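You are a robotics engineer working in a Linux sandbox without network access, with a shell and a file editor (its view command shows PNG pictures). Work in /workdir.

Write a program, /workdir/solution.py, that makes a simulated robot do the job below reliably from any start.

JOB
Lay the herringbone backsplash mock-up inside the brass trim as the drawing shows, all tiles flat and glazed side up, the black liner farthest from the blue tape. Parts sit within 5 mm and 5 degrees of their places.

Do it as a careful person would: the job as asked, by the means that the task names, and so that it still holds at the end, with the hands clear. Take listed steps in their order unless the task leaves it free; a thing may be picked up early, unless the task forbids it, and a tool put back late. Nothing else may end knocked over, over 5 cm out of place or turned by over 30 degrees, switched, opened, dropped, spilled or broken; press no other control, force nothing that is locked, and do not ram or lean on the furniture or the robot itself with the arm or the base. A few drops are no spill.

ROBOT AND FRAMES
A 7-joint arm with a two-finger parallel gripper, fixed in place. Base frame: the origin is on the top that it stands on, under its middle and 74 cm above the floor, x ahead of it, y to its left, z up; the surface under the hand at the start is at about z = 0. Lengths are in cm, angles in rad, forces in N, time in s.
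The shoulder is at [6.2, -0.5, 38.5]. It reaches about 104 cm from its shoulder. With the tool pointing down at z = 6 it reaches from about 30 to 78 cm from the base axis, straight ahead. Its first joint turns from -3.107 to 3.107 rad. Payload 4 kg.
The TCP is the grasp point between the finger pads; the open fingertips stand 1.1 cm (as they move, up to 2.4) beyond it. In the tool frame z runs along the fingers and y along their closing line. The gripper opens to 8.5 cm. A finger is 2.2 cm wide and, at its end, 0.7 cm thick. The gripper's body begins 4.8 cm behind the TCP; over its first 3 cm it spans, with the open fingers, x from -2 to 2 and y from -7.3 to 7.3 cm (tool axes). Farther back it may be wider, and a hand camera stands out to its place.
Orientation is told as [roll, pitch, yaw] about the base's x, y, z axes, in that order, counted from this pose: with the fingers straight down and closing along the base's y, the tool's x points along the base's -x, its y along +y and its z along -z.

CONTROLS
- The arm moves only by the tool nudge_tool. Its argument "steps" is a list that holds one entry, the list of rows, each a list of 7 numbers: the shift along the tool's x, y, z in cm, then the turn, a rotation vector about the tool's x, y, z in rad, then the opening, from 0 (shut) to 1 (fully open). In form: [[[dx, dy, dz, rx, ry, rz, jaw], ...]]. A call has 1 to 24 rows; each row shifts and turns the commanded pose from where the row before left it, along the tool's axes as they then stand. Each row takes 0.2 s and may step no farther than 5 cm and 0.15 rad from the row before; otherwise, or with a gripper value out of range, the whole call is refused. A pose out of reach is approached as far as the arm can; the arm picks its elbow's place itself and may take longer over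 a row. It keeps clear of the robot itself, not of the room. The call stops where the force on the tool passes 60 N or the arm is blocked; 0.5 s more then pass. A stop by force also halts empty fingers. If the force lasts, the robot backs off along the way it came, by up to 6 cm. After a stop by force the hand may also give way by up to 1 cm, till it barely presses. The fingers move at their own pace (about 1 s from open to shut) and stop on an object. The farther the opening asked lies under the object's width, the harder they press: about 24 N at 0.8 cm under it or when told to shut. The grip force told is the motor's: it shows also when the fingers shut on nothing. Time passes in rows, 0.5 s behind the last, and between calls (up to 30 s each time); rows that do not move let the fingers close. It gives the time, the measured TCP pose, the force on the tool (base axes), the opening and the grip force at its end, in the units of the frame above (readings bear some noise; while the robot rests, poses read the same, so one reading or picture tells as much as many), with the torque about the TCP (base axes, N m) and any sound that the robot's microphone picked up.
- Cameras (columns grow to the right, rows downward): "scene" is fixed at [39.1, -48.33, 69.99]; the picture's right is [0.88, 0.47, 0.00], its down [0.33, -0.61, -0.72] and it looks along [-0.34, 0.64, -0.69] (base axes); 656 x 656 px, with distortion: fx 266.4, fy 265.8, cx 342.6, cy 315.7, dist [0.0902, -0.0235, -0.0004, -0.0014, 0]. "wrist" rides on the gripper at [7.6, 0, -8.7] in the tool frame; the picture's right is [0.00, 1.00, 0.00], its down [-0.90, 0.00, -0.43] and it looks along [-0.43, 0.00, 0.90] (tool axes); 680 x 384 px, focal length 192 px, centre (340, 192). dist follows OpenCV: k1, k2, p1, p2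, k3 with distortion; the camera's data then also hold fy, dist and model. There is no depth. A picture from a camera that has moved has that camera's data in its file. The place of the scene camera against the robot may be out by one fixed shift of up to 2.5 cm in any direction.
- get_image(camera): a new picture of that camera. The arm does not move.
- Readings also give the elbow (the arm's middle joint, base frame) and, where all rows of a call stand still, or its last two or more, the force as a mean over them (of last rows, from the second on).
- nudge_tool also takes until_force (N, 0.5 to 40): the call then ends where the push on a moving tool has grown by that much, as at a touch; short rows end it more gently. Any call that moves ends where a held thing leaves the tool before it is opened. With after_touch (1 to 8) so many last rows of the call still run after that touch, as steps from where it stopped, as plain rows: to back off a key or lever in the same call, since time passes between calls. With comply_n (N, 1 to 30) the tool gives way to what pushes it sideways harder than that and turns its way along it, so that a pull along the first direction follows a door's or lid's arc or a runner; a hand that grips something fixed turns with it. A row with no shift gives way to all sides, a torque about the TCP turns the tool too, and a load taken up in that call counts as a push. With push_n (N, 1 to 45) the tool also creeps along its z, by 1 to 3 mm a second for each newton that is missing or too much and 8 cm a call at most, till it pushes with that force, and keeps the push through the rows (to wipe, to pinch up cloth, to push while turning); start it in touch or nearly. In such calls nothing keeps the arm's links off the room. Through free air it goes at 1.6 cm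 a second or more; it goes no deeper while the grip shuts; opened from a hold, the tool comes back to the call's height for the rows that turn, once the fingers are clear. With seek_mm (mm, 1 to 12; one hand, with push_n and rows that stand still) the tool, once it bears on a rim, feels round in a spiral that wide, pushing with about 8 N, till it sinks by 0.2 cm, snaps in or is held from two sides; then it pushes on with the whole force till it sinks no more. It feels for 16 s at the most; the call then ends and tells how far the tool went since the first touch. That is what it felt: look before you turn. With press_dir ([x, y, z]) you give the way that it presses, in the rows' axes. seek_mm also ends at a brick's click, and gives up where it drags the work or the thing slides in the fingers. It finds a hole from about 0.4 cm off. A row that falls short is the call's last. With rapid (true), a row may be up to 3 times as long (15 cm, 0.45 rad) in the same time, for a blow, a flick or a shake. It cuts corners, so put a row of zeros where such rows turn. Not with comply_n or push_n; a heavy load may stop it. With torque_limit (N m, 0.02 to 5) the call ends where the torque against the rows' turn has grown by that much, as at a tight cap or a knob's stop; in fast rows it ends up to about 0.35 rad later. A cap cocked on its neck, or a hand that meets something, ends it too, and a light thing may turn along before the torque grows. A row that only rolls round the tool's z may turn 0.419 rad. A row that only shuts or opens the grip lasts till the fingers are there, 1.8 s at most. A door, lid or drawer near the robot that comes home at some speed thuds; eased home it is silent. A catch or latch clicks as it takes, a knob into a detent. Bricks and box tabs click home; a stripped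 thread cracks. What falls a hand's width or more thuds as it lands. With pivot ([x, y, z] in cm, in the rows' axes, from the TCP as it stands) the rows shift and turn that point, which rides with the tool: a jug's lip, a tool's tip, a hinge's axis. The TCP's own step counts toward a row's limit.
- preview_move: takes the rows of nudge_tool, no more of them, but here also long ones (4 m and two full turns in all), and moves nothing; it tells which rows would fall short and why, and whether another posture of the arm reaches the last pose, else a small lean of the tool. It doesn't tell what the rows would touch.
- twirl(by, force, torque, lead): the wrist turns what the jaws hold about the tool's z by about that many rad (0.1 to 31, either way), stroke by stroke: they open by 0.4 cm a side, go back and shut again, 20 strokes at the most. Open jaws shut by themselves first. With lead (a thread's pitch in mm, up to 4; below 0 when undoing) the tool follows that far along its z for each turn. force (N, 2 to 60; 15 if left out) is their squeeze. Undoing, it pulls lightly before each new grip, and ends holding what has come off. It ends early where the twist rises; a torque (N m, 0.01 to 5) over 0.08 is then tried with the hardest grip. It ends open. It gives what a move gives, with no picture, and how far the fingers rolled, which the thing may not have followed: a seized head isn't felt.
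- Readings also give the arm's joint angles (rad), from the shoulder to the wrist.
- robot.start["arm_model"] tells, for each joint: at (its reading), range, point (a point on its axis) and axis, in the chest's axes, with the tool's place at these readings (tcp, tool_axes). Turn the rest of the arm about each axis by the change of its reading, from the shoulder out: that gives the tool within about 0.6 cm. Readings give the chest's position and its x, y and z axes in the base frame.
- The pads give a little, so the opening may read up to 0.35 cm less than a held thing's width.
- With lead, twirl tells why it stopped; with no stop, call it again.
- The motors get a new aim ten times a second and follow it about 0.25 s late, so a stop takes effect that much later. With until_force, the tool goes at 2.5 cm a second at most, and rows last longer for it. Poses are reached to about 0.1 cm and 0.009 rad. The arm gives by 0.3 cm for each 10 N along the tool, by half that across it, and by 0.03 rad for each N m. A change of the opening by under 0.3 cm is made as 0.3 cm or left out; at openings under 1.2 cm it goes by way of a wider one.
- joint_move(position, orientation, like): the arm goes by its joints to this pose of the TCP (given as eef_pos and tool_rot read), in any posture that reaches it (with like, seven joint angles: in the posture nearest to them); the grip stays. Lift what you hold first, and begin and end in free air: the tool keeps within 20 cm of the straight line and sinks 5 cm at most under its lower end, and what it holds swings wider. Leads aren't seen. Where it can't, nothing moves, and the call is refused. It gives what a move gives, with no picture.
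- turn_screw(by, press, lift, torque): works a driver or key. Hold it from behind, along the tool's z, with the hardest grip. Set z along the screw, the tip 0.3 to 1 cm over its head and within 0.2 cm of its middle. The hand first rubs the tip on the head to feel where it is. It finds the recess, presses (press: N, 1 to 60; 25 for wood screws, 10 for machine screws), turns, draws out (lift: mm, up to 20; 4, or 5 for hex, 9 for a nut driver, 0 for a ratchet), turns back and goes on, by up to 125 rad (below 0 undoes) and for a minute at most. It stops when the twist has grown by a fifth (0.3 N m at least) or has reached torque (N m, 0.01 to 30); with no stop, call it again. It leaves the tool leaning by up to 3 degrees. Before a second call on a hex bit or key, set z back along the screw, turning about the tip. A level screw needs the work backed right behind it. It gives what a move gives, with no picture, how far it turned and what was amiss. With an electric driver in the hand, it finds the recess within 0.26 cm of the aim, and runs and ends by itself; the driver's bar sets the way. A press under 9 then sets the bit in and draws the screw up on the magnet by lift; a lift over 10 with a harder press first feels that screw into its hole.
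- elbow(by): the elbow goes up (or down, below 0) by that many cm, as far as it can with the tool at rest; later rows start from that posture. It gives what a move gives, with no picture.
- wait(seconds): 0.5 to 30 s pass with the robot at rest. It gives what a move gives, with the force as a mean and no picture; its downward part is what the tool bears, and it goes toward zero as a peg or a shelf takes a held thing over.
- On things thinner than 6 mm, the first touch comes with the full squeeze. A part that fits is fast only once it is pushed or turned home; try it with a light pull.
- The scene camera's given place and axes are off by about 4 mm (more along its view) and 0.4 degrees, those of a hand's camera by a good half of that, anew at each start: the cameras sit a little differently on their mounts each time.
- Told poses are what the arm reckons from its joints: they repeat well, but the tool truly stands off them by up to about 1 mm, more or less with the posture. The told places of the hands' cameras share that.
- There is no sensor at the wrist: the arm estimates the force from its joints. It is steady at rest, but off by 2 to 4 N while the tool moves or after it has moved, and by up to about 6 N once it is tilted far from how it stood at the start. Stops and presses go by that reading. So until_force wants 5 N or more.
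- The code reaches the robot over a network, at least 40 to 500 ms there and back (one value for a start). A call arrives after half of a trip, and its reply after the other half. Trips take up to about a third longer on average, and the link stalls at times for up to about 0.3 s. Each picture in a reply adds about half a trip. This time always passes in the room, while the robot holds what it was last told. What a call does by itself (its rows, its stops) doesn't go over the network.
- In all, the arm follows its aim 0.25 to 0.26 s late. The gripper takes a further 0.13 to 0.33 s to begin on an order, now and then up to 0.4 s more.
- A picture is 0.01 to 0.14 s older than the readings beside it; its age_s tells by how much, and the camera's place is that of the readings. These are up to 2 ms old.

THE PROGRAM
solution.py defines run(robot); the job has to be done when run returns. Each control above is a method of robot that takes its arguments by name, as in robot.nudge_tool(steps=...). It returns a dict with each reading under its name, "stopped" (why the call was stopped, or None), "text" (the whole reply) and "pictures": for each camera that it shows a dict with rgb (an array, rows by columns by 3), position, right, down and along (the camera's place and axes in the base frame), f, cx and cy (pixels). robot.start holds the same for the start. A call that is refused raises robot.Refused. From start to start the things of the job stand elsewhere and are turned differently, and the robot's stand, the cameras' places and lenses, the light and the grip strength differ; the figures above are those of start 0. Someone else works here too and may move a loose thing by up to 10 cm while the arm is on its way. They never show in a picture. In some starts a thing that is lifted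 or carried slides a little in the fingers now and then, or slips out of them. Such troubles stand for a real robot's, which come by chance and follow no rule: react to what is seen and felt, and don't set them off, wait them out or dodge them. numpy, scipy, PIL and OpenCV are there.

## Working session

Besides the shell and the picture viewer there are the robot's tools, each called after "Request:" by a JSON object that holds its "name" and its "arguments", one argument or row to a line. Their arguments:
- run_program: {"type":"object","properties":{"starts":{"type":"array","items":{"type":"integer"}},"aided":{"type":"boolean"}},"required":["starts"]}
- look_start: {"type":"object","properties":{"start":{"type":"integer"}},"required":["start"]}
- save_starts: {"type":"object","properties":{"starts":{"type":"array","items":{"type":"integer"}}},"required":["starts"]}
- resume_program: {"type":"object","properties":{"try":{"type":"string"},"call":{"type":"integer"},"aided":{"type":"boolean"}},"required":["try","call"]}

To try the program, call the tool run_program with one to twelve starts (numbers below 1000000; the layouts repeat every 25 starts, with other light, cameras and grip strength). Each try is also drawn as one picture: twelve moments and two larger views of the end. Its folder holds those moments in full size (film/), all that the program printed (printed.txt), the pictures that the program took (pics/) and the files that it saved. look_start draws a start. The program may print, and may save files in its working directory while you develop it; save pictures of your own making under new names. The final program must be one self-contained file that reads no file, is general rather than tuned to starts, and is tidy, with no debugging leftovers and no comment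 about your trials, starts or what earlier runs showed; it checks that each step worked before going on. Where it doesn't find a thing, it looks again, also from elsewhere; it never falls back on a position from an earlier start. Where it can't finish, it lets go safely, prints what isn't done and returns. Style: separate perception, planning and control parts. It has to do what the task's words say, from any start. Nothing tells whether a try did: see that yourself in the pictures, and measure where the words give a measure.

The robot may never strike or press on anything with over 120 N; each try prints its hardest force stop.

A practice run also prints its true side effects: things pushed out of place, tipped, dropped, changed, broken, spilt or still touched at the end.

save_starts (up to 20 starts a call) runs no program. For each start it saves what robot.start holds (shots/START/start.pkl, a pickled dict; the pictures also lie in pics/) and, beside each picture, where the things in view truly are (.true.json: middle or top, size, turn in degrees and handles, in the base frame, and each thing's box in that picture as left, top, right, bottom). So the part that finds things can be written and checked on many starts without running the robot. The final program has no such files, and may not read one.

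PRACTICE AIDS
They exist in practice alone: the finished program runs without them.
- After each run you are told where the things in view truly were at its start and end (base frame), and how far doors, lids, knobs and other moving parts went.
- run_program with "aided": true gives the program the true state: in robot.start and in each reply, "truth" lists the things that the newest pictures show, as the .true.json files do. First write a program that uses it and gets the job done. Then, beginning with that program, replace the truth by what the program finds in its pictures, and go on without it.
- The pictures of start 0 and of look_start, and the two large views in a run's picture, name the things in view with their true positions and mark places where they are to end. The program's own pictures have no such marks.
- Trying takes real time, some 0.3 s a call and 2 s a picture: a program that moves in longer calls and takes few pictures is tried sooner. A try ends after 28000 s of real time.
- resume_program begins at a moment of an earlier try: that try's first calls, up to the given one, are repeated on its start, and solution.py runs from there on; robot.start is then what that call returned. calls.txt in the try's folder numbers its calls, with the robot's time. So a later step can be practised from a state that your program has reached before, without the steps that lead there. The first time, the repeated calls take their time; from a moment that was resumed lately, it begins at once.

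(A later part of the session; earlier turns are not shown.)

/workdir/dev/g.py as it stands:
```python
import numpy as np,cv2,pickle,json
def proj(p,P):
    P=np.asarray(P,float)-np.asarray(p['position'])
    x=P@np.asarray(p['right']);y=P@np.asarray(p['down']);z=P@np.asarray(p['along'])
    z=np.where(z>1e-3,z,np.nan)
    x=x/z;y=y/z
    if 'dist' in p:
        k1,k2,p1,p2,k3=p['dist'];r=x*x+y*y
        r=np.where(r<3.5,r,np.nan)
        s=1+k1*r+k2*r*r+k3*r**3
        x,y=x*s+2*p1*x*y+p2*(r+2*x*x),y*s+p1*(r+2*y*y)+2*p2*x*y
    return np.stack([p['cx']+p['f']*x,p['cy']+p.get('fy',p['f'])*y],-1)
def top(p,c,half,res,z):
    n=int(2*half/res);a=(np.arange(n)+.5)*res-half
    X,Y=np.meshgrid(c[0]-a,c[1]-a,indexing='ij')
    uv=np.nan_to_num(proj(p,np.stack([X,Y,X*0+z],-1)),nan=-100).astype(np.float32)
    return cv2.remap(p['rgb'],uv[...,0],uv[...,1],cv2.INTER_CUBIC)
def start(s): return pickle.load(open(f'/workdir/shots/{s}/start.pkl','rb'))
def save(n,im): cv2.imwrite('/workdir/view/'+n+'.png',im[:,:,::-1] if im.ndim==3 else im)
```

Request:
{"name": "run_program", "arguments": {
  "starts": [101,102,103,105,106,110,113,114,117,119,122,124]
}}

```text
start 101: the program ran to its end; ended at 28 s after 13 calls; force stops 0; side effects: none; picture: runs/009_start101/film.png
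truly, at the start (base frame, cm): long tile middle [23.4, 46.4, 0.6], turned 11.0 degrees; long tile middle [5.6, 43.3, 0.6], turned 23.0 degrees; long tile middle [39.3, 47.2, 0.6], turned 3.0 degrees; long tile middle [32.9, 57.8, 0.6], turned -20.0 degrees; long tile middle [20.4, -3.8, 0.6], turned 1.0 degrees; long tile middle [25.1, -12.3, 0.6], turned 7.0 degrees; long tile middle [9.8, -29.3, 0.6], turned 173.0 degrees; long tile middle [43.8, 1.6, 0.6], turned -7.0 degrees; square tile middle [13.8, 70.7, 0.6], turned -75.0 degrees; square tile middle [22.3, 70.9, 0.6], turned 2.0 degrees; square tile middle [35.5, -15.2, 0.6], turned -73.0 degrees; square tile middle [27.7, -33.1, 0.6], turned 126.0 degrees; pencil liner middle [29.4, 39.7, 1.0], turned -2.0 degrees; tile drawing middle [64.7, 24.8, 13.3], turned -84.0 degrees
truly, at the end (base frame, cm): long tile middle [23.4, 46.4, 0.6], turned 11.0 degrees; long tile middle [5.6, 43.3, 0.6], turned 23.0 degrees; long tile middle [39.3, 47.2, 0.6], turned 3.0 degrees; long tile middle [32.9, 57.8, 0.6], turned -20.0 degrees; long tile middle [20.4, -3.8, 0.6], turned 1.0 degrees; long tile middle [25.1, -12.3, 0.6], turned 7.0 degrees; long tile middle [9.8, -29.3, 0.6], turned 173.0 degrees; long tile middle [43.8, 1.6, 0.6], turned -7.0 degrees; square tile middle [13.8, 70.7, 0.6], turned -75.0 degrees; square tile middle [22.3, 70.9, 0.6], turned 2.0 degrees; square tile middle [35.5, -15.2, 0.6], turned -73.0 degrees; square tile middle [27.7, -33.1, 0.6], turned 126.0 degrees; pencil liner middle [29.4, 39.7, 1.0], turned -2.0 degrees
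go [53.68  8.62 39.  ] 0.000 -> 1.3 [53.69, 8.6, 39.04] [0.0, -0.004, 0.0] F [-2.0, -0.4, -2.2] 8.52 0.1 [-0.386, 0.635, -1.045, 1.328, 0.543, 1.471, 2.525] 73 
jm -> 9.7 [22.41, 28.6, 38.02] [0.0, -0.006, -2.095] F [0.1, -1.5, -2.3] 8.52 0.1 [1.028, 0.093, -0.019, 1.85, 0.002, 1.204, 0.0] 80 
jm -> 12.6 [28.42, 39.03, 37.98] [0.002, 0.349, -2.091] F [-0.6, -1.4, -2.6] 8.52 0.1 [1.016, 0.141, -0.037, 1.859, 0.01, 0.792, -0.007] 80 
jm -> 16.9 [50.98, -0.02, 37.98] [-0.003, 0.347, -3.141] F [-0.8, 2.0, -2.3] 8.52 0.2 [0.03, 0.138, 0.042, 1.861, -0.019, 0.796, 0.023] 80 
jm -> 19.9 [39.02, -0.0, 38.0] [-0.002, 0.003, -3.138] F [-1.5, 1.1, -1.2] 8.52 0.1 [0.031, 0.086, 0.042, 1.859, -0.007, 1.194, 0.014] 80 
jm -> 24.4 [22.36, -28.66, 37.97] [-0.002, -0.004, 2.094] F [0.0, 0.2, -1.7] 8.52 0.1 [-0.941, 0.089, 0.127, 1.855, -0.014, 1.203, 0.024] 80 
jm -> 27.3 [28.35, -39.04, 38.02] [0.0, 0.346, 2.094] F [-0.8, -0.3, -0.4] 8.52 0.1 [-1.014, 0.14, 0.049, 1.859, -0.016, 0.799, 0.023] 80

start 102: the program ran to its end; ended at 22 s after 13 calls; force stops 0; side effects: none; picture: runs/009_start102/film.png
truly, at the start (base frame, cm): long tile middle [32.8, 12.8, 0.6], turned 127.0 degrees; long tile middle [52.7, 9.4, 0.6], turned 34.0 degrees; long tile middle [44.8, -1.5, 0.6], turned -18.0 degrees; long tile middle [61.2, -4.3, 0.6], turned 45.0 degrees; long tile middle [4.4, -22.6, 0.6], turned -45.0 degrees; long tile middle [-11.2, -26.2, 0.6], turned -61.0 degrees; long tile middle [15.1, -38.7, 0.6], turned 32.0 degrees; long tile middle [7.3, -50.7, 0.6], turned 147.0 degrees; square tile middle [40.2, 19.9, 0.6], turned 5.0 degrees; square tile middle [41.4, 31.2, 0.6], turned -10.0 degrees; square tile middle [-16.5, -47.5, 0.6], turned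 128.0 degrees; square tile middle [-3.4, -44.2, 0.6], turned -71.0 degrees; pencil liner middle [32.9, -1.7, 1.0], turned -40.0 degrees; tile drawing middle [42.9, -46.9, 13.3], turned -130.0 degrees
truly, at the end (base frame, cm): long tile middle [32.8, 12.8, 0.6], turned 127.0 degrees; long tile middle [52.7, 9.4, 0.6], turned 34.0 degrees; long tile middle [44.8, -1.5, 0.6], turned -18.0 degrees; long tile middle [61.2, -4.3, 0.6], turned 45.0 degrees; long tile middle [4.4, -22.6, 0.6], turned -45.0 degrees; long tile middle [-11.2, -26.2, 0.6], turned -61.0 degrees; long tile middle [15.1, -38.7, 0.6], turned 32.0 degrees; long tile middle [7.3, -50.7, 0.6], turned 147.0 degrees; square tile middle [40.2, 19.9, 0.6], turned 5.0 degrees; square tile middle [41.4, 31.2, 0.6], turned -10.0 degrees; square tile middle [-16.5, -47.5, 0.6], turned 128.0 degrees; square tile middle [-3.4, -44.2, 0.6], turned -71.0 degrees; pencil liner middle [32.9, -1.7, 1.0], turned -40.0 degrees
go [ 37.64 -27.28  39.  ] 0.000 -> 1.1 [37.68, -27.27, 39.02] [-0.002, -0.002, -0.003] F [-0.4, -0.5, -1.0] 8.53 0.1 [-0.557, 0.278, 0.209, 1.587, -0.059, 1.281, -2.368] 79 
jm -> 8.7 [22.45, -28.6, 38.02] [-0.002, 0.002, 2.089] F [0.2, 0.5, 0.2] 8.53 0.0 [-0.956, 0.084, 0.106, 1.861, -0.01, 1.196, 0.014] 80 
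jm -> 10.7 [28.38, -39.03, 38.06] [0.002, 0.347, 2.089] F [0.1, -0.5, -0.6] 8.53 0.1 [-1.023, 0.138, 0.035, 1.859, -0.005, 0.799, 0.007] 80 
jm -> 14.2 [50.97, 0.02, 37.97] [0.004, 0.351, 3.14] F [1.0, -1.5, -1.0] 8.53 0.0 [0.009, 0.138, 0.009, 1.862, 0.003, 0.791, -0.002] 80 
jm -> 16.2 [39.01, -0.04, 38.02] [0.0, 0.005, 3.141] F [0.5, 0.7, 0.9] 8.53 0.1 [0.003, 0.086, 0.009, 1.859, -0.002, 1.194, 0.005] 80 
jm -> 19.6 [22.35, 28.6, 37.99] [0.003, -0.002, -2.092] F [-0.3, 0.4, -0.5] 8.53 0.1 [0.958, 0.093, -0.103, 1.852, 0.014, 1.199, -0.016] 80 
jm -> 21.6 [28.36, 39.0, 37.96] [-0.005, 0.346, -2.094] F [0.2, -0.6, -0.2] 8.53 0.0 [1.019, 0.141, -0.026, 1.857, -0.003, 0.798, 0.005] 80

start 103: the program ran to its end; ended at 26 s after 13 calls; force stops 0; side effects: none; picture: runs/009_start103/film.png
truly, at the start (base frame, cm): long tile middle [7.6, 60.6, 0.6], turned 56.0 degrees; long tile middle [34.9, 72.6, 0.6], turned -9.0 degrees; long tile middle [23.1, 50.5, 0.6], turned 91.0 degrees; long tile middle [46.4, 59.7, 0.6], turned 56.0 degrees; long tile middle [20.8, -1.8, 0.6], turned -21.0 degrees; long tile middle [13.4, -21.5, 0.6], turned -27.0 degrees; long tile middle [56.5, 0.7, 0.6], turned -115.0 degrees; long tile middle [43.4, -9.3, 0.6], turned 131.0 degrees; square tile middle [9.2, 45.5, 0.6], turned -68.0 degrees; square tile middle [19.4, 61.7, 0.6], turned 46.0 degrees; square tile middle [19.1, -31.6, 0.6], turned -17.0 degrees; square tile middle [46.9, -22.0, 0.6], turned -68.0 degrees; pencil liner middle [31.5, 41.1, 1.0], turned 0.0 degrees; tile drawing middle [57.5, 30.6, 13.3], turned -91.0 degrees
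truly, at the end (base frame, cm): long tile middle [7.6, 60.6, 0.6], turned 56.0 degrees; long tile middle [20.8, -1.8, 0.6], turned -21.0 degrees; long tile middle [13.4, -21.5, 0.6], turned -27.0 degrees; long tile middle [56.5, 0.7, 0.6], turned -115.0 degrees; long tile middle [43.4, -9.3, 0.6], turned 131.0 degrees; square tile middle [9.2, 45.5, 0.6], turned -68.0 degrees; square tile middle [19.4, 61.7, 0.6], turned 46.0 degrees; square tile middle [19.1, -31.6, 0.6], turned -17.0 degrees; square tile middle [46.9, -22.0, 0.6], turned -68.0 degrees; pencil liner middle [31.5, 41.1, 1.0], turned 0.0 degrees
go [46.83  9.42 39.  ] 0.000 -> 0.9 [46.83, 9.39, 38.99] [0.002, -0.004, 0.0] F [-0.7, 0.3, 0.3] 8.53 0.0 [-0.496, 0.497, -1.117, 1.553, 0.452, 1.374, 2.48] 76 
jm -> 9.0 [22.43, 28.64, 37.97] [0.004, 0.002, -2.092] F [1.5, -0.6, 0.7] 8.53 0.1 [1.011, 0.089, -0.04, 1.855, 0.007, 1.196, -0.005] 80 
jm -> 11.7 [28.44, 39.01, 38.0] [-0.002, 0.349, -2.093] F [-1.3, 2.4, -1.0] 8.53 0.0 [0.995, 0.141, -0.056, 1.859, 0.007, 0.794, -0.003] 80 
jm -> 15.8 [51.01, -0.02, 38.0] [-0.002, 0.351, 3.142] F [-1.7, 1.5, 0.2] 8.53 0.1 [0.035, 0.138, 0.047, 1.862, -0.016, 0.791, 0.017] 80 
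jm -> 18.4 [38.98, -0.02, 38.02] [-0.003, 0.005, -3.141] F [1.1, -0.6, -2.9] 8.53 0.0 [0.035, 0.082, 0.045, 1.861, -0.007, 1.194, 0.014] 80 
jm -> 22.5 [22.36, -28.67, 38.02] [-0.005, 0.0, 2.087] F [-1.0, 0.9, 1.2] 8.53 0.0 [-1.016, 0.087, 0.051, 1.855, -0.01, 1.199, 0.016] 80 
jm -> 25.3 [28.4, -39.05, 37.98] [0.0, 0.351, 2.089] F [-1.7, 0.5, -0.4] 8.53 0.0 [-0.998, 0.136, 0.063, 1.866, -0.017, 0.789, 0.017] 80

start 105: the program ran to its end; ended at 22 s after 13 calls; force stops 0; side effects: none; picture: runs/009_start105/film.png
truly, at the start (base frame, cm): long tile middle [28.0, 9.6, 0.6], turned 144.0 degrees; long tile middle [41.1, 8.3, 0.6], turned -51.0 degrees; long tile middle [38.1, -0.3, 0.6], turned -45.0 degrees; long tile middle [57.6, -14.7, 0.6], turned 169.0 degrees; long tile middle [-5.8, -21.2, 0.6], turned -22.0 degrees; long tile middle [-1.3, -60.5, 0.6], turned -28.0 degrees; long tile middle [16.1, -46.9, 0.6], turned -32.0 degrees; long tile middle [6.5, -53.4, 0.6], turned 111.0 degrees; square tile middle [38.9, 25.3, 0.6], turned 49.0 degrees; square tile middle [57.2, 11.3, 0.6], turned -167.0 degrees; square tile middle [-10.5, -32.2, 0.6], turned 121.0 degrees; square tile middle [-9.6, -46.9, 0.6], turned 88.0 degrees; pencil liner middle [41.7, -15.8, 1.0], turned -45.0 degrees
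truly, at the end (base frame, cm): long tile middle [28.0, 9.6, 0.6], turned 144.0 degrees; long tile middle [41.1, 8.3, 0.6], turned -51.0 degrees; long tile middle [38.1, -0.3, 0.6], turned -45.0 degrees; long tile middle [57.6, -14.7, 0.6], turned 169.0 degrees; long tile middle [-5.8, -21.2, 0.6], turned -22.0 degrees; long tile middle [-1.3, -60.5, 0.6], turned -28.0 degrees; long tile middle [16.1, -46.9, 0.6], turned -32.0 degrees; long tile middle [6.5, -53.4, 0.6], turned 111.0 degrees; square tile middle [38.9, 25.3, 0.6], turned 49.0 degrees; square tile middle [57.2, 11.3, 0.6], turned -167.0 degrees; square tile middle [-10.5, -32.2, 0.6], turned 121.0 degrees; square tile middle [-9.6, -46.9, 0.6], turned 88.0 degrees; pencil liner middle [41.7, -15.8, 1.0], turned -45.0 degrees; tile drawing middle [40.1, -48.0, 13.3], turned -133.0 degrees
go [49.65 19.27 39.  ] 0.000 -> 1.2 [49.62, 19.33, 39.05] [0.002, -0.002, 0.0] F [1.9, 0.7, -1.0] 8.52 0.1 [0.002, 0.501, -0.681, 1.361, 0.311, 1.384, 2.464] 76 
jm -> 9.0 [22.4, 28.64, 37.97] [-0.002, 0.002, -2.087] F [1.5, 0.3, -0.4] 8.52 0.1 [0.927, 0.091, -0.127, 1.854, 0.01, 1.196, -0.005] 80 
jm -> 11.1 [28.37, 39.1, 37.98] [0.004, 0.349, -2.093] F [0.9, 1.4, 0.5] 8.52 0.0 [1.012, 0.141, -0.044, 1.859, 0.017, 0.794, -0.016] 80 
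jm -> 14.6 [50.94, -0.06, 37.99] [-0.003, 0.351, 3.138] F [2.8, 2.8, 1.5] 8.52 0.1 [0.054, 0.134, 0.07, 1.866, -0.023, 0.791, 0.024] 80 
jm -> 16.7 [38.99, 0.05, 37.99] [0.0, 0.005, -3.14] F [0.0, 0.1, 0.4] 8.52 0.0 [0.058, 0.084, 0.066, 1.861, -0.007, 1.194, 0.012] 80 
jm -> 20.1 [22.37, -28.62, 38.02] [0.0, 0.0, 2.089] F [1.0, 0.5, 0.2] 8.52 0.2 [-0.923, 0.086, 0.145, 1.859, -0.014, 1.199, 0.021] 80 
jm -> 22.2 [28.41, -39.01, 38.0] [0.002, 0.345, 2.093] F [2.2, 0.3, 0.2] 8.52 0.0 [-1.021, 0.14, 0.037, 1.859, -0.009, 0.798, 0.012] 80

start 106: the program ran to its end; ended at 26 s after 13 calls; force stops 0; side effects: none; picture: runs/009_start106/film.png
truly, at the start (base frame, cm): long tile middle [43.1, 19.0, 0.6], turned 22.0 degrees; long tile middle [56.0, 22.3, 0.6], turned -49.0 degrees; long tile middle [75.7, 16.7, 0.6], turned -39.0 degrees; long tile middle [73.6, 4.0, 0.6], turned -173.0 degrees; long tile middle [27.1, -49.8, 0.6], turned -171.0 degrees; long tile middle [10.4, -19.1, 0.6], turned -48.0 degrees; long tile middle [22.9, -24.6, 0.6], turned -129.0 degrees; long tile middle [16.5, -41.6, 0.6], turned -1.0 degrees; square tile middle [50.8, 40.1, 0.6], turned -18.0 degrees; square tile middle [67.7, 40.0, 0.6], turned 147.0 degrees; square tile middle [-8.8, -34.6, 0.6], turned 67.0 degrees; square tile middle [2.6, -34.7, 0.6], turned -153.0 degrees; pencil liner middle [60.1, 1.6, 1.0], turned -32.0 degrees; tile drawing middle [56.8, -36.7, 13.3], turned -139.0 degrees
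truly, at the end (base frame, cm): long tile middle [43.1, 19.0, 0.6], turned 22.0 degrees; long tile middle [56.0, 22.3, 0.6], turned -49.0 degrees; long tile middle [75.7, 16.7, 0.6], turned -39.0 degrees; long tile middle [73.6, 4.0, 0.6], turned -173.0 degrees; long tile middle [27.1, -49.8, 0.6], turned -171.0 degrees; long tile middle [10.4, -19.1, 0.6], turned -48.0 degrees; long tile middle [22.9, -24.6, 0.6], turned -129.0 degrees; long tile middle [16.5, -41.6, 0.6], turned -1.0 degrees; square tile middle [50.8, 40.1, 0.6], turned -18.0 degrees; square tile middle [67.7, 40.0, 0.6], turned 147.0 degrees; square tile middle [-8.8, -34.6, 0.6], turned 67.0 degrees; square tile middle [2.6, -34.7, 0.6], turned -153.0 degrees; pencil liner middle [60.1, 1.6, 1.0], turned -32.0 degrees
go [ 40.47 -26.12  39.  ] 0.000 -> 1.3 [40.46, -26.11, 39.02] [0.0, -0.002, 0.0] F [2.4, 0.4, -1.2] 8.52 0.0 [-0.382, 0.318, 0.372, 1.543, -0.119, 1.302, -2.374] 78 
jm -> 9.1 [22.44, -28.66, 38.02] [0.002, 0.001, 2.086] F [1.3, 0.2, -0.5] 8.52 0.0 [-0.932, 0.086, 0.133, 1.859, -0.01, 1.197, 0.012] 80 
jm -> 11.7 [28.4, -39.03, 37.96] [0.0, 0.346, 2.094] F [1.7, 0.7, -0.4] 8.52 0.1 [-1.016, 0.14, 0.044, 1.859, -0.014, 0.798, 0.017] 80 
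jm -> 15.8 [50.97, -0.01, 37.97] [0.0, 0.349, -3.138] F [1.7, 0.8, -0.6] 8.52 0.0 [-0.019, 0.14, -0.016, 1.862, 0.002, 0.792, 0.005] 80 
jm -> 18.4 [39.0, 0.0, 37.98] [-0.002, 0.0, -3.14] F [0.1, 0.2, 0.3] 8.52 0.0 [-0.019, 0.089, -0.016, 1.855, 0.0, 1.197, 0.005] 80 
jm -> 22.4 [22.4, 28.67, 38.02] [0.005, 0.002, -2.091] F [0.7, 2.5, -1.1] 8.52 0.0 [1.011, 0.089, -0.044, 1.854, 0.009, 1.197, -0.007] 80 
jm -> 25.0 [28.43, 39.0, 38.01] [0.004, 0.349, -2.089] F [0.6, 2.9, -2.8] 8.52 0.1 [0.998, 0.141, -0.056, 1.859, 0.016, 0.794, -0.01] 80

start 110: the program ran to its end; ended at 24 s after 13 calls; force stops 0; side effects: none; picture: runs/009_start110/film.png
truly, at the start (base frame, cm): long tile middle [30.4, -2.7, 0.6], turned -49.0 degrees; long tile middle [37.7, 4.4, 0.6], turned -47.0 degrees; long tile middle [57.7, -11.6, 0.6], turned -159.0 degrees; long tile middle [45.9, -7.1, 0.6], turned 11.0 degrees; long tile middle [-0.6, -34.3, 0.6], turned -52.0 degrees; long tile middle [-5.6, -40.3, 0.6], turned 134.0 degrees; long tile middle [7.6, -47.5, 0.6], turned -23.0 degrees; long tile middle [4.4, -64.0, 0.6], turned 71.0 degrees; square tile middle [15.1, 14.2, 0.6], turned -65.0 degrees; square tile middle [57.8, 3.4, 0.6], turned 71.0 degrees; square tile middle [-6.7, -59.7, 0.6], turned -174.0 degrees; square tile middle [-9.7, -50.3, 0.6], turned -169.0 degrees; pencil liner middle [29.9, -11.5, 1.0], turned -41.0 degrees; tile drawing middle [45.7, -42.3, 13.3], turned -121.0 degrees
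truly, at the end (base frame, cm): long tile middle [30.4, -2.7, 0.6], turned -49.0 degrees; long tile middle [37.7, 4.4, 0.6], turned -47.0 degrees; long tile middle [57.7, -11.6, 0.6], turned -159.0 degrees; long tile middle [45.9, -7.1, 0.6], turned 11.0 degrees; long tile middle [-0.6, -34.3, 0.6], turned -52.0 degrees; long tile middle [-5.6, -40.3, 0.6], turned 134.0 degrees; long tile middle [7.6, -47.5, 0.6], turned -23.0 degrees; long tile middle [4.4, -64.0, 0.6], turned 71.0 degrees; square tile middle [15.1, 14.2, 0.6], turned -65.0 degrees; square tile middle [57.8, 3.4, 0.6], turned 71.0 degrees; square tile middle [-6.7, -59.7, 0.6], turned -174.0 degrees; square tile middle [-9.7, -50.3, 0.6], turned -169.0 degrees; pencil liner middle [29.9, -11.5, 1.0], turned -41.0 degrees
go [ 37.72 -34.93  39.  ] 0.000 -> 1.4 [37.72, -34.92, 39.06] [-0.001, 0.0, 0.0] F [-1.7, -0.5, -1.3] 8.51 0.1 [-0.749, 0.401, 0.133, 1.4, -0.052, 1.34, -2.258] 77 
jm -> 8.8 [22.43, -28.64, 38.02] [-0.003, 0.0, 2.089] F [-1.0, 0.2, -0.7] 8.51 0.2 [-1.079, 0.089, -0.024, 1.854, 0.0, 1.199, 0.003] 80 
jm -> 11.2 [28.41, -39.05, 37.96] [-0.002, 0.347, 2.091] F [0.1, 0.2, 0.3] 8.51 0.0 [-1.061, 0.141, -0.007, 1.859, -0.002, 0.794, 0.003] 80 
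jm -> 14.9 [51.0, 0.04, 38.0] [0.0, 0.349, 3.138] F [-0.5, -2.0, -1.1] 8.51 0.0 [-0.028, 0.14, -0.028, 1.861, 0.005, 0.792, -0.005] 80 
jm -> 17.2 [39.05, 0.01, 38.02] [0.0, 0.0, -3.138] F [-0.8, -0.1, 0.3] 8.51 0.1 [-0.03, 0.091, -0.028, 1.852, 0.003, 1.199, 0.003] 80 
jm -> 20.9 [22.4, 28.62, 37.98] [0.0, -0.002, -2.093] F [-0.6, 0.1, -2.3] 8.51 0.0 [0.988, 0.093, -0.065, 1.852, 0.005, 1.201, -0.005] 80 
jm -> 23.2 [28.35, 39.04, 37.93] [0.0, 0.347, -2.094] F [-0.8, -0.2, -1.4] 8.51 0.0 [0.979, 0.143, -0.079, 1.859, 0.017, 0.794, -0.017] 80

start 113: the program ran to its end; ended at 23 s after 13 calls; force stops 0; side effects: none; picture: runs/009_start113/film.png
truly, at the start (base frame, cm): long tile middle [33.7, 24.3, 0.6], turned -12.0 degrees; long tile middle [76.8, 25.6, 0.6], turned -49.0 degrees; long tile middle [59.1, 3.6, 0.6], turned -39.0 degrees; long tile middle [66.2, 10.8, 0.6], turned -7.0 degrees; long tile middle [14.9, -17.5, 0.6], turned -72.0 degrees; long tile middle [-5.7, -28.3, 0.6], turned 94.0 degrees; long tile middle [25.7, -25.0, 0.6], turned -49.0 degrees; long tile middle [13.5, -42.8, 0.6], turned -161.0 degrees; square tile middle [51.5, 27.3, 0.6], turned -7.0 degrees; square tile middle [64.8, 32.3, 0.6], turned -115.0 degrees; square tile middle [1.7, -38.8, 0.6], turned -162.0 degrees; square tile middle [18.8, -31.4, 0.6], turned -159.0 degrees; pencil liner middle [48.5, 4.8, 1.0], turned -42.0 degrees
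truly, at the end (base frame, cm): long tile middle [76.8, 25.6, 0.6], turned -49.0 degrees; long tile middle [59.1, 3.6, 0.6], turned -39.0 degrees; long tile middle [66.2, 10.8, 0.6], turned -7.0 degrees; long tile middle [14.9, -17.5, 0.6], turned -72.0 degrees; long tile middle [-5.7, -28.3, 0.6], turned 94.0 degrees; long tile middle [25.7, -25.0, 0.6], turned -49.0 degrees; long tile middle [13.5, -42.8, 0.6], turned -161.0 degrees; square tile middle [64.8, 32.3, 0.6], turned -115.0 degrees; square tile middle [1.7, -38.8, 0.6], turned -162.0 degrees; square tile middle [18.8, -31.4, 0.6], turned -159.0 degrees; pencil liner middle [48.5, 4.8, 1.0], turned -42.0 degrees
go [41.75 18.5  39.  ] 0.000 -> 1.2 [41.76, 18.52, 39.09] [0.003, -0.003, -0.002] F [0.2, -0.1, -0.8] 8.51 0.0 [-0.012, 0.307, -0.649, 1.611, 0.19, 1.283, 2.473] 79 
jm -> 9.1 [22.4, 28.63, 37.96] [0.003, 0.0, -2.088] F [0.9, -1.0, 1.0] 8.51 0.0 [0.941, 0.093, -0.12, 1.852, 0.016, 1.197, -0.012] 80 
jm -> 11.4 [28.39, 39.05, 38.03] [-0.004, 0.351, -2.091] F [1.5, 0.8, 1.4] 8.51 0.1 [1.007, 0.14, -0.04, 1.861, 0.002, 0.792, 0.003] 80 
jm -> 15.0 [51.02, -0.06, 38.04] [-0.002, 0.349, 3.14] F [0.8, -0.4, 1.6] 8.51 0.1 [0.073, 0.136, 0.093, 1.862, -0.026, 0.792, 0.03] 80 
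jm -> 17.2 [39.05, -0.01, 38.0] [0.002, 0.004, 3.14] F [1.3, -1.3, 0.4] 8.51 0.0 [0.077, 0.086, 0.087, 1.859, -0.007, 1.196, 0.01] 80 
jm -> 20.9 [22.44, -28.63, 38.02] [0.002, -0.001, 2.093] F [1.7, 1.0, 0.2] 8.51 0.0 [-0.93, 0.087, 0.134, 1.855, -0.01, 1.203, 0.017] 80 
jm -> 23.1 [28.41, -39.04, 37.94] [0.0, 0.346, 2.094] F [2.1, 0.8, 1.0] 8.51 0.2 [-1.03, 0.14, 0.03, 1.859, -0.01, 0.796, 0.016] 80

start 114: the program ran to its end; ended at 22 s after 13 calls; force stops 0; side effects: none; picture: runs/009_start114/film.png
truly, at the start (base frame, cm): long tile middle [22.1, 70.5, 0.6], turned -1.0 degrees; long tile middle [4.6, 44.4, 0.6], turned -11.0 degrees; long tile middle [33.5, 39.6, 0.6], turned 0.0 degrees; long tile middle [40.9, 52.9, 0.6], turned -25.0 degrees; long tile middle [17.6, -28.0, 0.6], turned 66.0 degrees; long tile middle [17.8, -16.5, 0.6], turned -5.0 degrees; long tile middle [32.9, -7.2, 0.6], turned -85.0 degrees; long tile middle [42.3, -21.9, 0.6], turned 39.0 degrees; square tile middle [27.8, 49.1, 0.6], turned 103.0 degrees; square tile middle [9.6, 30.4, 0.6], turned -134.0 degrees; square tile middle [4.6, -15.2, 0.6], turned 62.0 degrees; square tile middle [21.0, -7.5, 0.6], turned -146.0 degrees; pencil liner middle [30.0, 32.1, 1.0], turned -6.0 degrees; tile drawing middle [57.6, 25.0, 13.3], turned -86.0 degrees
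truly, at the end (base frame, cm): long tile middle [4.6, 44.4, 0.6], turned -11.0 degrees; long tile middle [17.6, -28.0, 0.6], turned 66.0 degrees; long tile middle [17.8, -16.5, 0.6], turned -5.0 degrees; long tile middle [32.9, -7.2, 0.6], turned -85.0 degrees; long tile middle [42.3, -21.9, 0.6], turned 39.0 degrees; square tile middle [9.6, 30.4, 0.6], turned -134.0 degrees; square tile middle [4.6, -15.2, 0.6], turned 62.0 degrees; square tile middle [21.0, -7.5, 0.6], turned -146.0 degrees; pencil liner middle [30.0, 32.1, 1.0], turned -6.0 degrees
go [41.03 26.34 39.  ] 0.000 -> 1.2 [41.04, 26.29, 38.99] [0.002, 0.0, -0.004] F [0.1, 0.2, -1.3] 8.53 0.0 [0.372, 0.354, -0.382, 1.504, 0.133, 1.307, 2.372] 78 
jm -> 8.8 [22.42, 28.57, 38.0] [0.0, -0.002, -2.091] F [3.1, 0.2, -0.6] 8.53 0.0 [0.925, 0.093, -0.131, 1.85, 0.012, 1.199, -0.01] 80 
jm -> 10.8 [28.4, 39.05, 37.98] [-0.002, 0.346, -2.089] F [1.3, -1.0, -1.0] 8.53 0.1 [1.004, 0.141, -0.045, 1.857, 0.003, 0.798, 0.002] 80 
jm -> 14.2 [50.99, -0.09, 38.04] [-0.002, 0.349, 3.138] F [0.2, 0.6, 0.5] 8.53 0.1 [0.021, 0.138, 0.033, 1.861, -0.012, 0.794, 0.014] 80 
jm -> 16.1 [38.93, -0.01, 37.99] [0.002, 0.003, 3.14] F [0.3, 2.0, -1.2] 8.53 0.0 [0.026, 0.084, 0.03, 1.861, 0.0, 1.194, 0.002] 80 
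jm -> 19.6 [22.4, -28.65, 37.99] [-0.005, 0.0, 2.097] F [1.0, 0.6, 0.4] 8.53 0.1 [-1.005, 0.087, 0.059, 1.857, -0.01, 1.197, 0.024] 80 
jm -> 21.6 [28.44, -39.06, 38.01] [0.002, 0.348, 2.091] F [-1.8, 1.7, -1.1] 8.53 0.1 [-0.99, 0.14, 0.072, 1.859, -0.016, 0.798, 0.017] 80

start 117: the program ran to its end; ended at 23 s after 13 calls; force stops 0; side effects: none; picture: runs/009_start117/film.png
truly, at the start (base frame, cm): long tile middle [62.3, 7.1, 0.6], turned -155.0 degrees; long tile middle [39.3, 5.1, 0.6], turned -76.0 degrees; long tile middle [40.0, -10.2, 0.6], turned -34.0 degrees; long tile middle [51.2, -5.2, 0.6], turned -123.0 degrees; long tile middle [-30.7, -44.7, 0.6], turned -102.0 degrees; long tile middle [-12.4, -32.9, 0.6], turned 10.0 degrees; long tile middle [3.4, -40.3, 0.6], turned -55.0 degrees; long tile middle [-5.6, -47.5, 0.6], turned -4.0 degrees; square tile middle [51.5, 20.1, 0.6], turned 87.0 degrees; square tile middle [33.6, 16.6, 0.6], turned -137.0 degrees; square tile middle [-23.5, -57.0, 0.6], turned -49.0 degrees; square tile middle [0.4, -63.5, 0.6], turned -47.0 degrees; pencil liner middle [28.4, -9.5, 1.0], turned -53.0 degrees; tile drawing middle [34.4, -44.3, 13.3], turned -137.0 degrees
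truly, at the end (base frame, cm): long tile middle [62.3, 7.1, 0.6], turned -155.0 degrees; long tile middle [39.3, 5.1, 0.6], turned -76.0 degrees; long tile middle [40.0, -10.2, 0.6], turned -34.0 degrees; long tile middle [51.2, -5.2, 0.6], turned -123.0 degrees; long tile middle [-30.7, -44.7, 0.6], turned -102.0 degrees; long tile middle [-12.4, -32.9, 0.6], turned 10.0 degrees; long tile middle [3.4, -40.3, 0.6], turned -55.0 degrees; long tile middle [-5.6, -47.5, 0.6], turned -4.0 degrees; square tile middle [51.5, 20.1, 0.6], turned 87.0 degrees; square tile middle [33.6, 16.6, 0.6], turned -137.0 degrees; square tile middle [-23.5, -57.0, 0.6], turned -49.0 degrees; square tile middle [0.4, -63.5, 0.6], turned -47.0 degrees; pencil liner middle [28.4, -9.5, 1.0], turned -53.0 degrees
go [ 32.07 -35.29  39.  ] 0.000 -> 1.2 [32.08, -35.26, 39.07] [-0.001, -0.002, 0.0] F [-1.2, -0.2, 0.2] 8.5 0.1 [-0.887, 0.325, 0.07, 1.513, -0.023, 1.302, -2.183] 78 
jm -> 8.3 [22.45, -28.63, 38.04] [-0.002, 0.0, 2.089] F [-0.4, 0.1, -0.1] 8.5 0.1 [-1.051, 0.089, 0.003, 1.854, -0.002, 1.199, 0.003] 80 
jm -> 10.6 [28.39, -39.07, 37.98] [-0.004, 0.344, 2.089] F [0.1, 0.6, 1.1] 8.5 0.0 [-1.038, 0.141, 0.021, 1.855, -0.012, 0.801, 0.014] 80 
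jm -> 14.3 [51.01, 0.08, 38.0] [-0.002, 0.353, -3.138] F [-1.4, -0.5, 1.9] 8.5 0.1 [-0.033, 0.138, -0.033, 1.862, 0.002, 0.789, 0.002] 80 
jm -> 16.6 [39.01, -0.06, 38.04] [0.0, 0.0, -3.14] F [0.8, -0.5, 0.9] 8.5 0.1 [-0.035, 0.089, -0.031, 1.854, 0.003, 1.199, 0.003] 80 
jm -> 20.3 [22.4, 28.65, 37.96] [0.0, 0.0, -2.092] F [0.5, -0.3, 1.9] 8.5 0.0 [1.012, 0.091, -0.04, 1.854, 0.005, 1.197, -0.005] 80 
jm -> 22.6 [28.4, 39.05, 37.96] [0.0, 0.345, -2.095] F [-2.0, -2.3, -0.2] 8.5 0.1 [1.0, 0.143, -0.054, 1.857, 0.014, 0.796, -0.012] 80

start 119: the program ran to its end; ended at 24 s after 13 calls; force stops 0; side effects: none; picture: runs/009_start119/film.png
truly, at the start (base frame, cm): long tile middle [58.2, 14.4, 0.6], turned -28.0 degrees; long tile middle [51.2, 24.5, 0.6], turned -129.0 degrees; long tile middle [69.6, 7.1, 0.6], turned 161.0 degrees; long tile middle [68.9, 25.1, 0.6], turned 49.0 degrees; long tile middle [-12.0, -31.9, 0.6], turned -137.0 degrees; long tile middle [17.0, -19.4, 0.6], turned 127.0 degrees; long tile middle [28.6, -32.8, 0.6], turned -13.0 degrees; long tile middle [24.5, -45.8, 0.6], turned 5.0 degrees; square tile middle [61.1, 34.3, 0.6], turned 62.0 degrees; square tile middle [78.8, 21.3, 0.6], turned -27.0 degrees; square tile middle [-5.6, -23.2, 0.6], turned -28.0 degrees; square tile middle [11.6, -30.8, 0.6], turned -48.0 degrees; pencil liner middle [44.8, 9.4, 1.0], turned -38.0 degrees
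truly, at the end (base frame, cm): long tile middle [58.2, 14.4, 0.6], turned -28.0 degrees; long tile middle [51.2, 24.5, 0.6], turned -129.0 degrees; long tile middle [69.6, 7.1, 0.6], turned 161.0 degrees; long tile middle [68.9, 25.1, 0.6], turned 49.0 degrees; long tile middle [-12.0, -31.9, 0.6], turned -137.0 degrees; long tile middle [17.0, -19.4, 0.6], turned 127.0 degrees; long tile middle [28.6, -32.8, 0.6], turned -13.0 degrees; long tile middle [24.5, -45.8, 0.6], turned 5.0 degrees; square tile middle [61.1, 34.3, 0.6], turned 62.0 degrees; square tile middle [78.8, 21.3, 0.6], turned -27.0 degrees; square tile middle [-5.6, -23.2, 0.6], turned -28.0 degrees; square tile middle [11.6, -30.8, 0.6], turned -48.0 degrees; pencil liner middle [44.8, 9.4, 1.0], turned -38.0 degrees; tile drawing middle [58.4, -28.5, 13.3], turned -138.0 degrees
go [29.83 29.56 39.  ] 0.000 -> 1.0 [29.75, 29.55, 39.08] [0.002, -0.002, 0.002] F [-2.7, -0.4, -0.9] 8.5 0.1 [0.794, 0.195, -0.119, 1.693, 0.024, 1.253, 2.227] 80 
jm -> 8.3 [22.41, 28.61, 38.0] [0.003, 0.0, -2.089] F [0.4, -1.2, -0.8] 8.5 0.1 [1.026, 0.089, -0.024, 1.854, 0.005, 1.199, -0.002] 80 
jm -> 10.8 [28.41, 39.06, 38.06] [0.003, 0.348, -2.089] F [-1.6, 0.4, -0.6] 8.5 0.1 [1.014, 0.141, -0.038, 1.855, 0.012, 0.798, -0.007] 80 
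jm -> 14.5 [51.02, -0.02, 37.98] [-0.004, 0.347, 3.139] F [-0.2, 1.5, 0.1] 8.5 0.0 [0.023, 0.14, 0.035, 1.859, -0.016, 0.796, 0.019] 80 
jm -> 16.9 [38.97, -0.02, 38.06] [0.002, 0.004, 3.141] F [-0.6, 1.2, -0.4] 8.5 0.1 [0.028, 0.084, 0.033, 1.859, 0.0, 1.196, 0.005] 80 
jm -> 20.8 [22.36, -28.63, 37.97] [-0.001, 0.002, 2.089] F [0.0, 1.2, -1.3] 8.5 0.0 [-1.03, 0.087, 0.03, 1.857, -0.005, 1.197, 0.01] 80 
jm -> 23.2 [28.37, -39.04, 37.95] [-0.004, 0.349, 2.091] F [-1.4, 2.3, 1.8] 8.5 0.0 [-1.018, 0.138, 0.044, 1.862, -0.017, 0.792, 0.021] 80

start 122: the program ran to its end; ended at 23 s after 13 calls; force stops 0; side effects: none; picture: runs/009_start122/film.png
truly, at the start (base frame, cm): long tile middle [33.2, 55.8, 0.6], turned 157.0 degrees; long tile middle [3.9, 30.7, 0.6], turned -39.0 degrees; long tile middle [44.8, 21.3, 0.6], turned 4.0 degrees; long tile middle [41.5, 42.3, 0.6], turned 45.0 degrees; long tile middle [17.0, -22.9, 0.6], turned 13.0 degrees; long tile middle [25.5, -33.4, 0.6], turned -12.0 degrees; long tile middle [46.9, -23.1, 0.6], turned -102.0 degrees; long tile middle [42.9, -37.3, 0.6], turned -176.0 degrees; square tile middle [19.0, 31.4, 0.6], turned 167.0 degrees; square tile middle [19.0, 51.8, 0.6], turned -88.0 degrees; square tile middle [29.6, -18.0, 0.6], turned 179.0 degrees; square tile middle [12.1, -45.9, 0.6], turned -131.0 degrees; pencil liner middle [21.5, 18.1, 1.0], turned 16.0 degrees; filler spreader middle [66.7, 46.9, 0.8], turned -70.0 degrees; tile drawing middle [63.5, 4.7, 13.3], turned -85.0 degrees
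truly, at the end (base frame, cm): long tile middle [33.2, 55.8, 0.6], turned 157.0 degrees; long tile middle [3.9, 30.7, 0.6], turned -39.0 degrees; long tile middle [44.8, 21.3, 0.6], turned 4.0 degrees; long tile middle [41.5, 42.3, 0.6], turned 45.0 degrees; long tile middle [17.0, -22.9, 0.6], turned 13.0 degrees; long tile middle [25.5, -33.4, 0.6], turned -12.0 degrees; long tile middle [46.9, -23.1, 0.6], turned -102.0 degrees; long tile middle [42.9, -37.3, 0.6], turned -176.0 degrees; square tile middle [19.0, 31.4, 0.6], turned 167.0 degrees; square tile middle [19.0, 51.8, 0.6], turned -88.0 degrees; square tile middle [29.6, -18.0, 0.6], turned 179.0 degrees; square tile middle [12.1, -45.9, 0.6], turned -131.0 degrees; pencil liner middle [21.5, 18.1, 1.0], turned 16.0 degrees
go [42.9  33.35 39.  ] 0.000 -> 1.0 [42.9, 33.31, 39.0] [0.002, -0.002, 0.0] F [0.8, 0.0, 0.1] 8.51 0.1 [0.613, 0.475, -0.195, 1.3, 0.091, 1.374, 2.337] 76 
jm -> 8.6 [22.44, 28.61, 38.02] [0.002, -0.003, -2.089] F [0.6, 0.6, -0.2] 8.51 0.1 [1.0, 0.093, -0.051, 1.85, 0.007, 1.203, 0.0] 80 
jm -> 10.9 [28.38, 39.06, 38.0] [0.0, 0.349, -2.089] F [1.7, 0.1, 0.3] 8.51 0.0 [0.99, 0.141, -0.065, 1.859, 0.012, 0.792, -0.007] 80 
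jm -> 14.6 [51.05, 0.02, 38.03] [0.002, 0.353, -3.142] F [1.5, 0.1, 1.2] 8.51 0.2 [0.03, 0.136, 0.035, 1.864, -0.009, 0.789, 0.01] 80 
jm -> 16.9 [38.92, 0.02, 38.08] [0.0, 0.004, 3.14] F [1.2, -0.4, -0.1] 8.51 0.0 [0.028, 0.082, 0.033, 1.859, -0.002, 1.196, 0.005] 80 
jm -> 20.6 [22.42, -28.62, 37.98] [-0.002, 0.002, 2.093] F [0.7, -0.9, -0.6] 8.51 0.0 [-0.993, 0.086, 0.068, 1.859, -0.007, 1.197, 0.014] 80 
jm -> 22.9 [28.4, -39.1, 38.03] [0.003, 0.345, 2.092] F [1.5, -1.2, 0.3] 8.51 0.0 [-0.979, 0.14, 0.084, 1.859, -0.016, 0.799, 0.019] 80

start 124: the program ran to its end; ended at 23 s after 13 calls; force stops 0; side effects: none; picture: runs/009_start124/film.png
truly, at the start (base frame, cm): long tile middle [49.5, 57.1, 0.6], turned -116.0 degrees; long tile middle [18.7, 39.7, 0.6], turned -152.0 degrees; long tile middle [38.6, 30.7, 0.6], turned -162.0 degrees; long tile middle [33.4, 41.0, 0.6], turned -20.0 degrees; long tile middle [15.6, -10.2, 0.6], turned 2.0 degrees; long tile middle [16.7, -28.2, 0.6], turned 135.0 degrees; long tile middle [44.4, -14.4, 0.6], turned 169.0 degrees; long tile middle [28.6, -16.3, 0.6], turned -166.0 degrees; square tile middle [7.5, 54.7, 0.6], turned 60.0 degrees; square tile middle [18.3, 50.6, 0.6], turned 38.0 degrees; square tile middle [31.0, -27.9, 0.6], turned -132.0 degrees; square tile middle [15.6, -42.4, 0.6], turned -56.0 degrees; pencil liner middle [16.8, 28.5, 1.0], turned -167.0 degrees; tile drawing middle [66.2, 18.5, 13.3], turned -93.0 degrees
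truly, at the end (base frame, cm): long tile middle [49.5, 57.1, 0.6], turned -116.0 degrees; long tile middle [18.7, 39.7, 0.6], turned -152.0 degrees; long tile middle [38.6, 30.7, 0.6], turned -162.0 degrees; long tile middle [33.4, 41.0, 0.6], turned -20.0 degrees; long tile middle [15.6, -10.2, 0.6], turned 2.0 degrees; long tile middle [16.7, -28.2, 0.6], turned 135.0 degrees; long tile middle [44.4, -14.4, 0.6], turned 169.0 degrees; long tile middle [28.6, -16.3, 0.6], turned -166.0 degrees; square tile middle [7.5, 54.7, 0.6], turned 60.0 degrees; square tile middle [18.3, 50.6, 0.6], turned 38.0 degrees; square tile middle [31.0, -27.9, 0.6], turned -132.0 degrees; square tile middle [15.6, -42.4, 0.6], turned -56.0 degrees; pencil liner middle [16.8, 28.5, 1.0], turned -167.0 degrees
go [43.57 27.7  39.  ] 0.000 -> 1.2 [43.55, 27.68, 39.04] [0.002, -0.002, 0.005] F [-0.1, 0.6, -2.0] 8.52 0.1 [0.414, 0.415, -0.335, 1.408, 0.136, 1.339, 2.393] 77 
jm -> 8.9 [22.43, 28.6, 38.01] [0.002, 0.002, -2.091] F [1.4, 1.7, -0.8] 8.52 0.1 [0.944, 0.091, -0.112, 1.854, 0.012, 1.197, -0.009] 80 
jm -> 11.1 [28.4, 39.09, 38.02] [0.004, 0.345, -2.091] F [-0.5, 0.8, -2.4] 8.52 0.1 [1.018, 0.143, -0.035, 1.854, 0.012, 0.799, -0.009] 80 
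jm -> 14.7 [51.0, -0.0, 37.97] [0.002, 0.353, 3.14] F [0.3, -0.2, 1.2] 8.52 0.0 [0.003, 0.138, 0.007, 1.864, 0.0, 0.789, 0.002] 80 
jm -> 16.9 [38.93, 0.03, 38.01] [0.0, -0.002, 3.14] F [2.4, 0.4, -0.5] 8.52 0.0 [0.0, 0.089, 0.005, 1.855, -0.002, 1.201, 0.003] 80 
jm -> 20.5 [22.43, -28.65, 38.06] [0.0, 0.0, 2.087] F [0.0, 2.1, -1.2] 8.52 0.0 [-0.962, 0.086, 0.101, 1.857, -0.009, 1.199, 0.01] 80 
jm -> 22.7 [28.38, -39.05, 38.0] [0.0, 0.349, 2.089] F [0.1, 1.5, -1.4] 8.52 0.1 [-1.031, 0.138, 0.026, 1.861, -0.009, 0.794, 0.01] 80
```

```bash
cd /workdir/dev && cat >> g.py <<'E'
import glob,os
def load(f):
    p=json.load(open(f[:-4]+'.json')); p['rgb']=cv2.imread(f)[:,:,::-1].copy(); return p
def pics(run): return [load(f) for f in sorted(glob.glob(f'/workdir/runs/{run}/pics/*_wrist.png'))]
def truth(s): return json.load(open(f'/workdir/shots/{s%25}/pics/000_scene.true.json'))['things']
E
python3 -c "
from g import *
rows=[]
for s in (103,114,117):
    P=pics(f'009_start{s}')[1:]
    rows.append(np.hstack([P[k]['rgb'] for k in (1,2,3)]))
save('a',cv2.resize(np.vstack(rows),None,fx=.8,fy=.8,interpolation=cv2.INTER_AREA))
"
```

```text
(no output)
```

View /workdir/view/a.png

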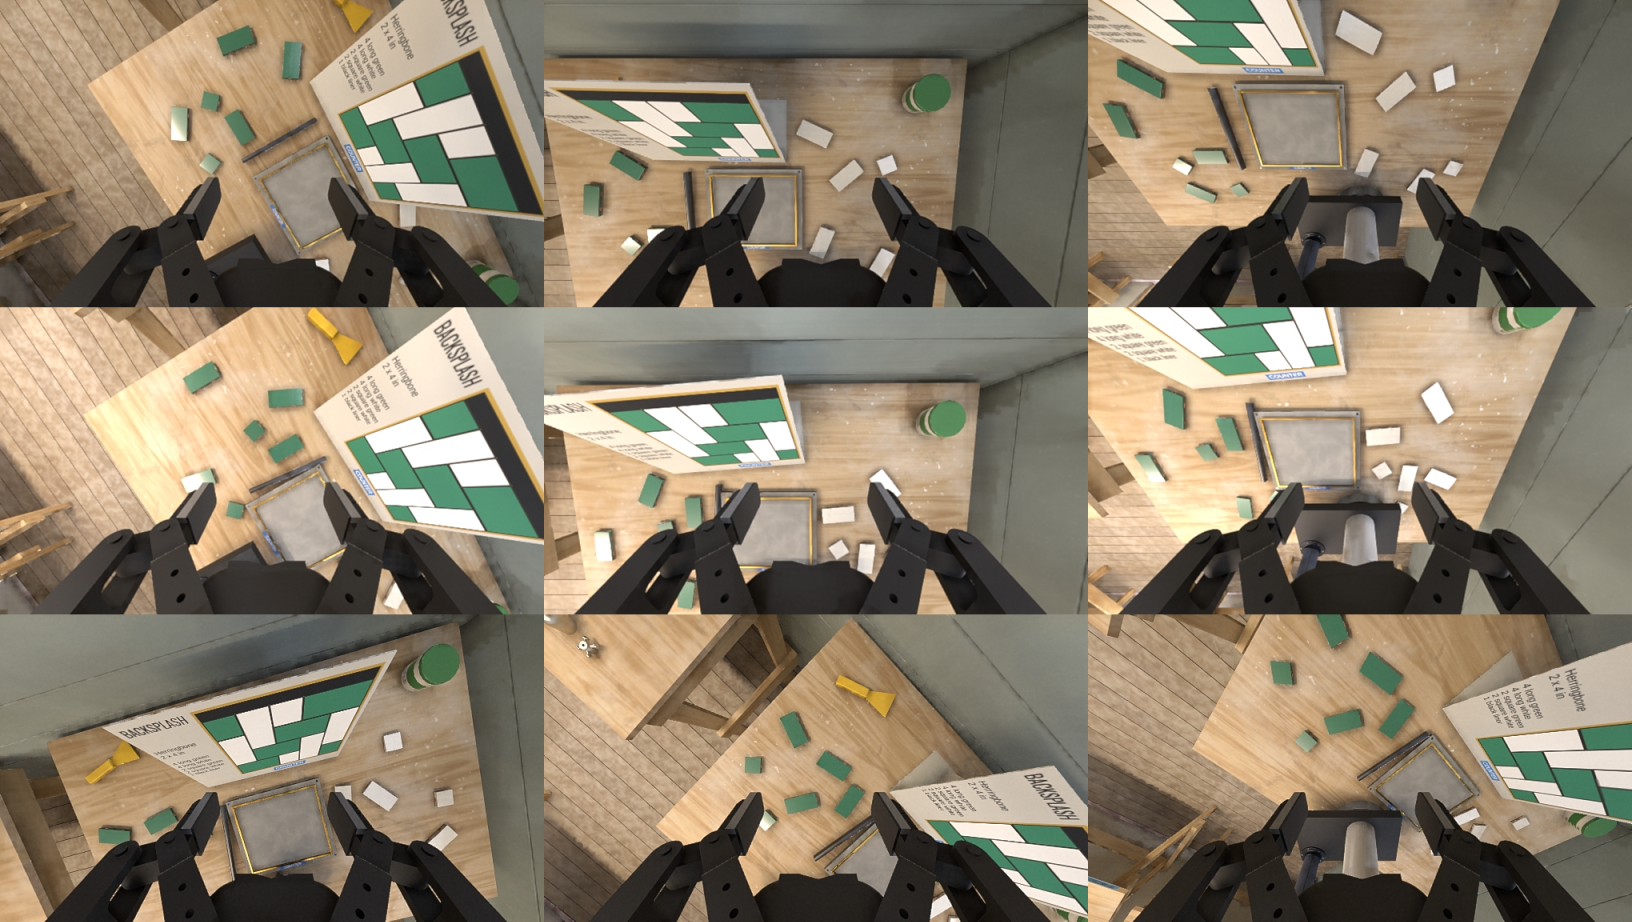

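```bash
cd /workdir/dev && python3 -c "
from g import *
L=pickle.load(open('../runs/007_start0/log.pkl','rb'))
D={n:p['rgb'] for n,p,l in L}
z=lambda k,x,y,w=80,h=64:cv2.resize(D[k][y:y+h,x:x+w],None,fx=6,fy=6,interpolation=cv2.INTER_NEAREST)
r1=np.hstack([z('hover10',180,85),z('hover10',275,130),z('in1',275,235)])
r2=np.hstack([z('up2',335,125),z('hover20',330,135),z('up2',480,110)])
def sm(k):
    im=(255*(D[k][192:,:480]/255.)**.6).astype(np.uint8)
    for x in range(0,480,20): im[::4,x]=(255,0,0) if x%100==0 else (0,0,255)
    for y in range(8,192,20): im[y,::4]=(255,0,0) if (y+192)%100==0 else (0,0,255)
    return im
r3=np.hstack([sm('j1.00'),sm('j0.60'),sm('j0.20')])
save('a',np.vstack([r1,r2,r3]))
"
```

```text
(no output)
```

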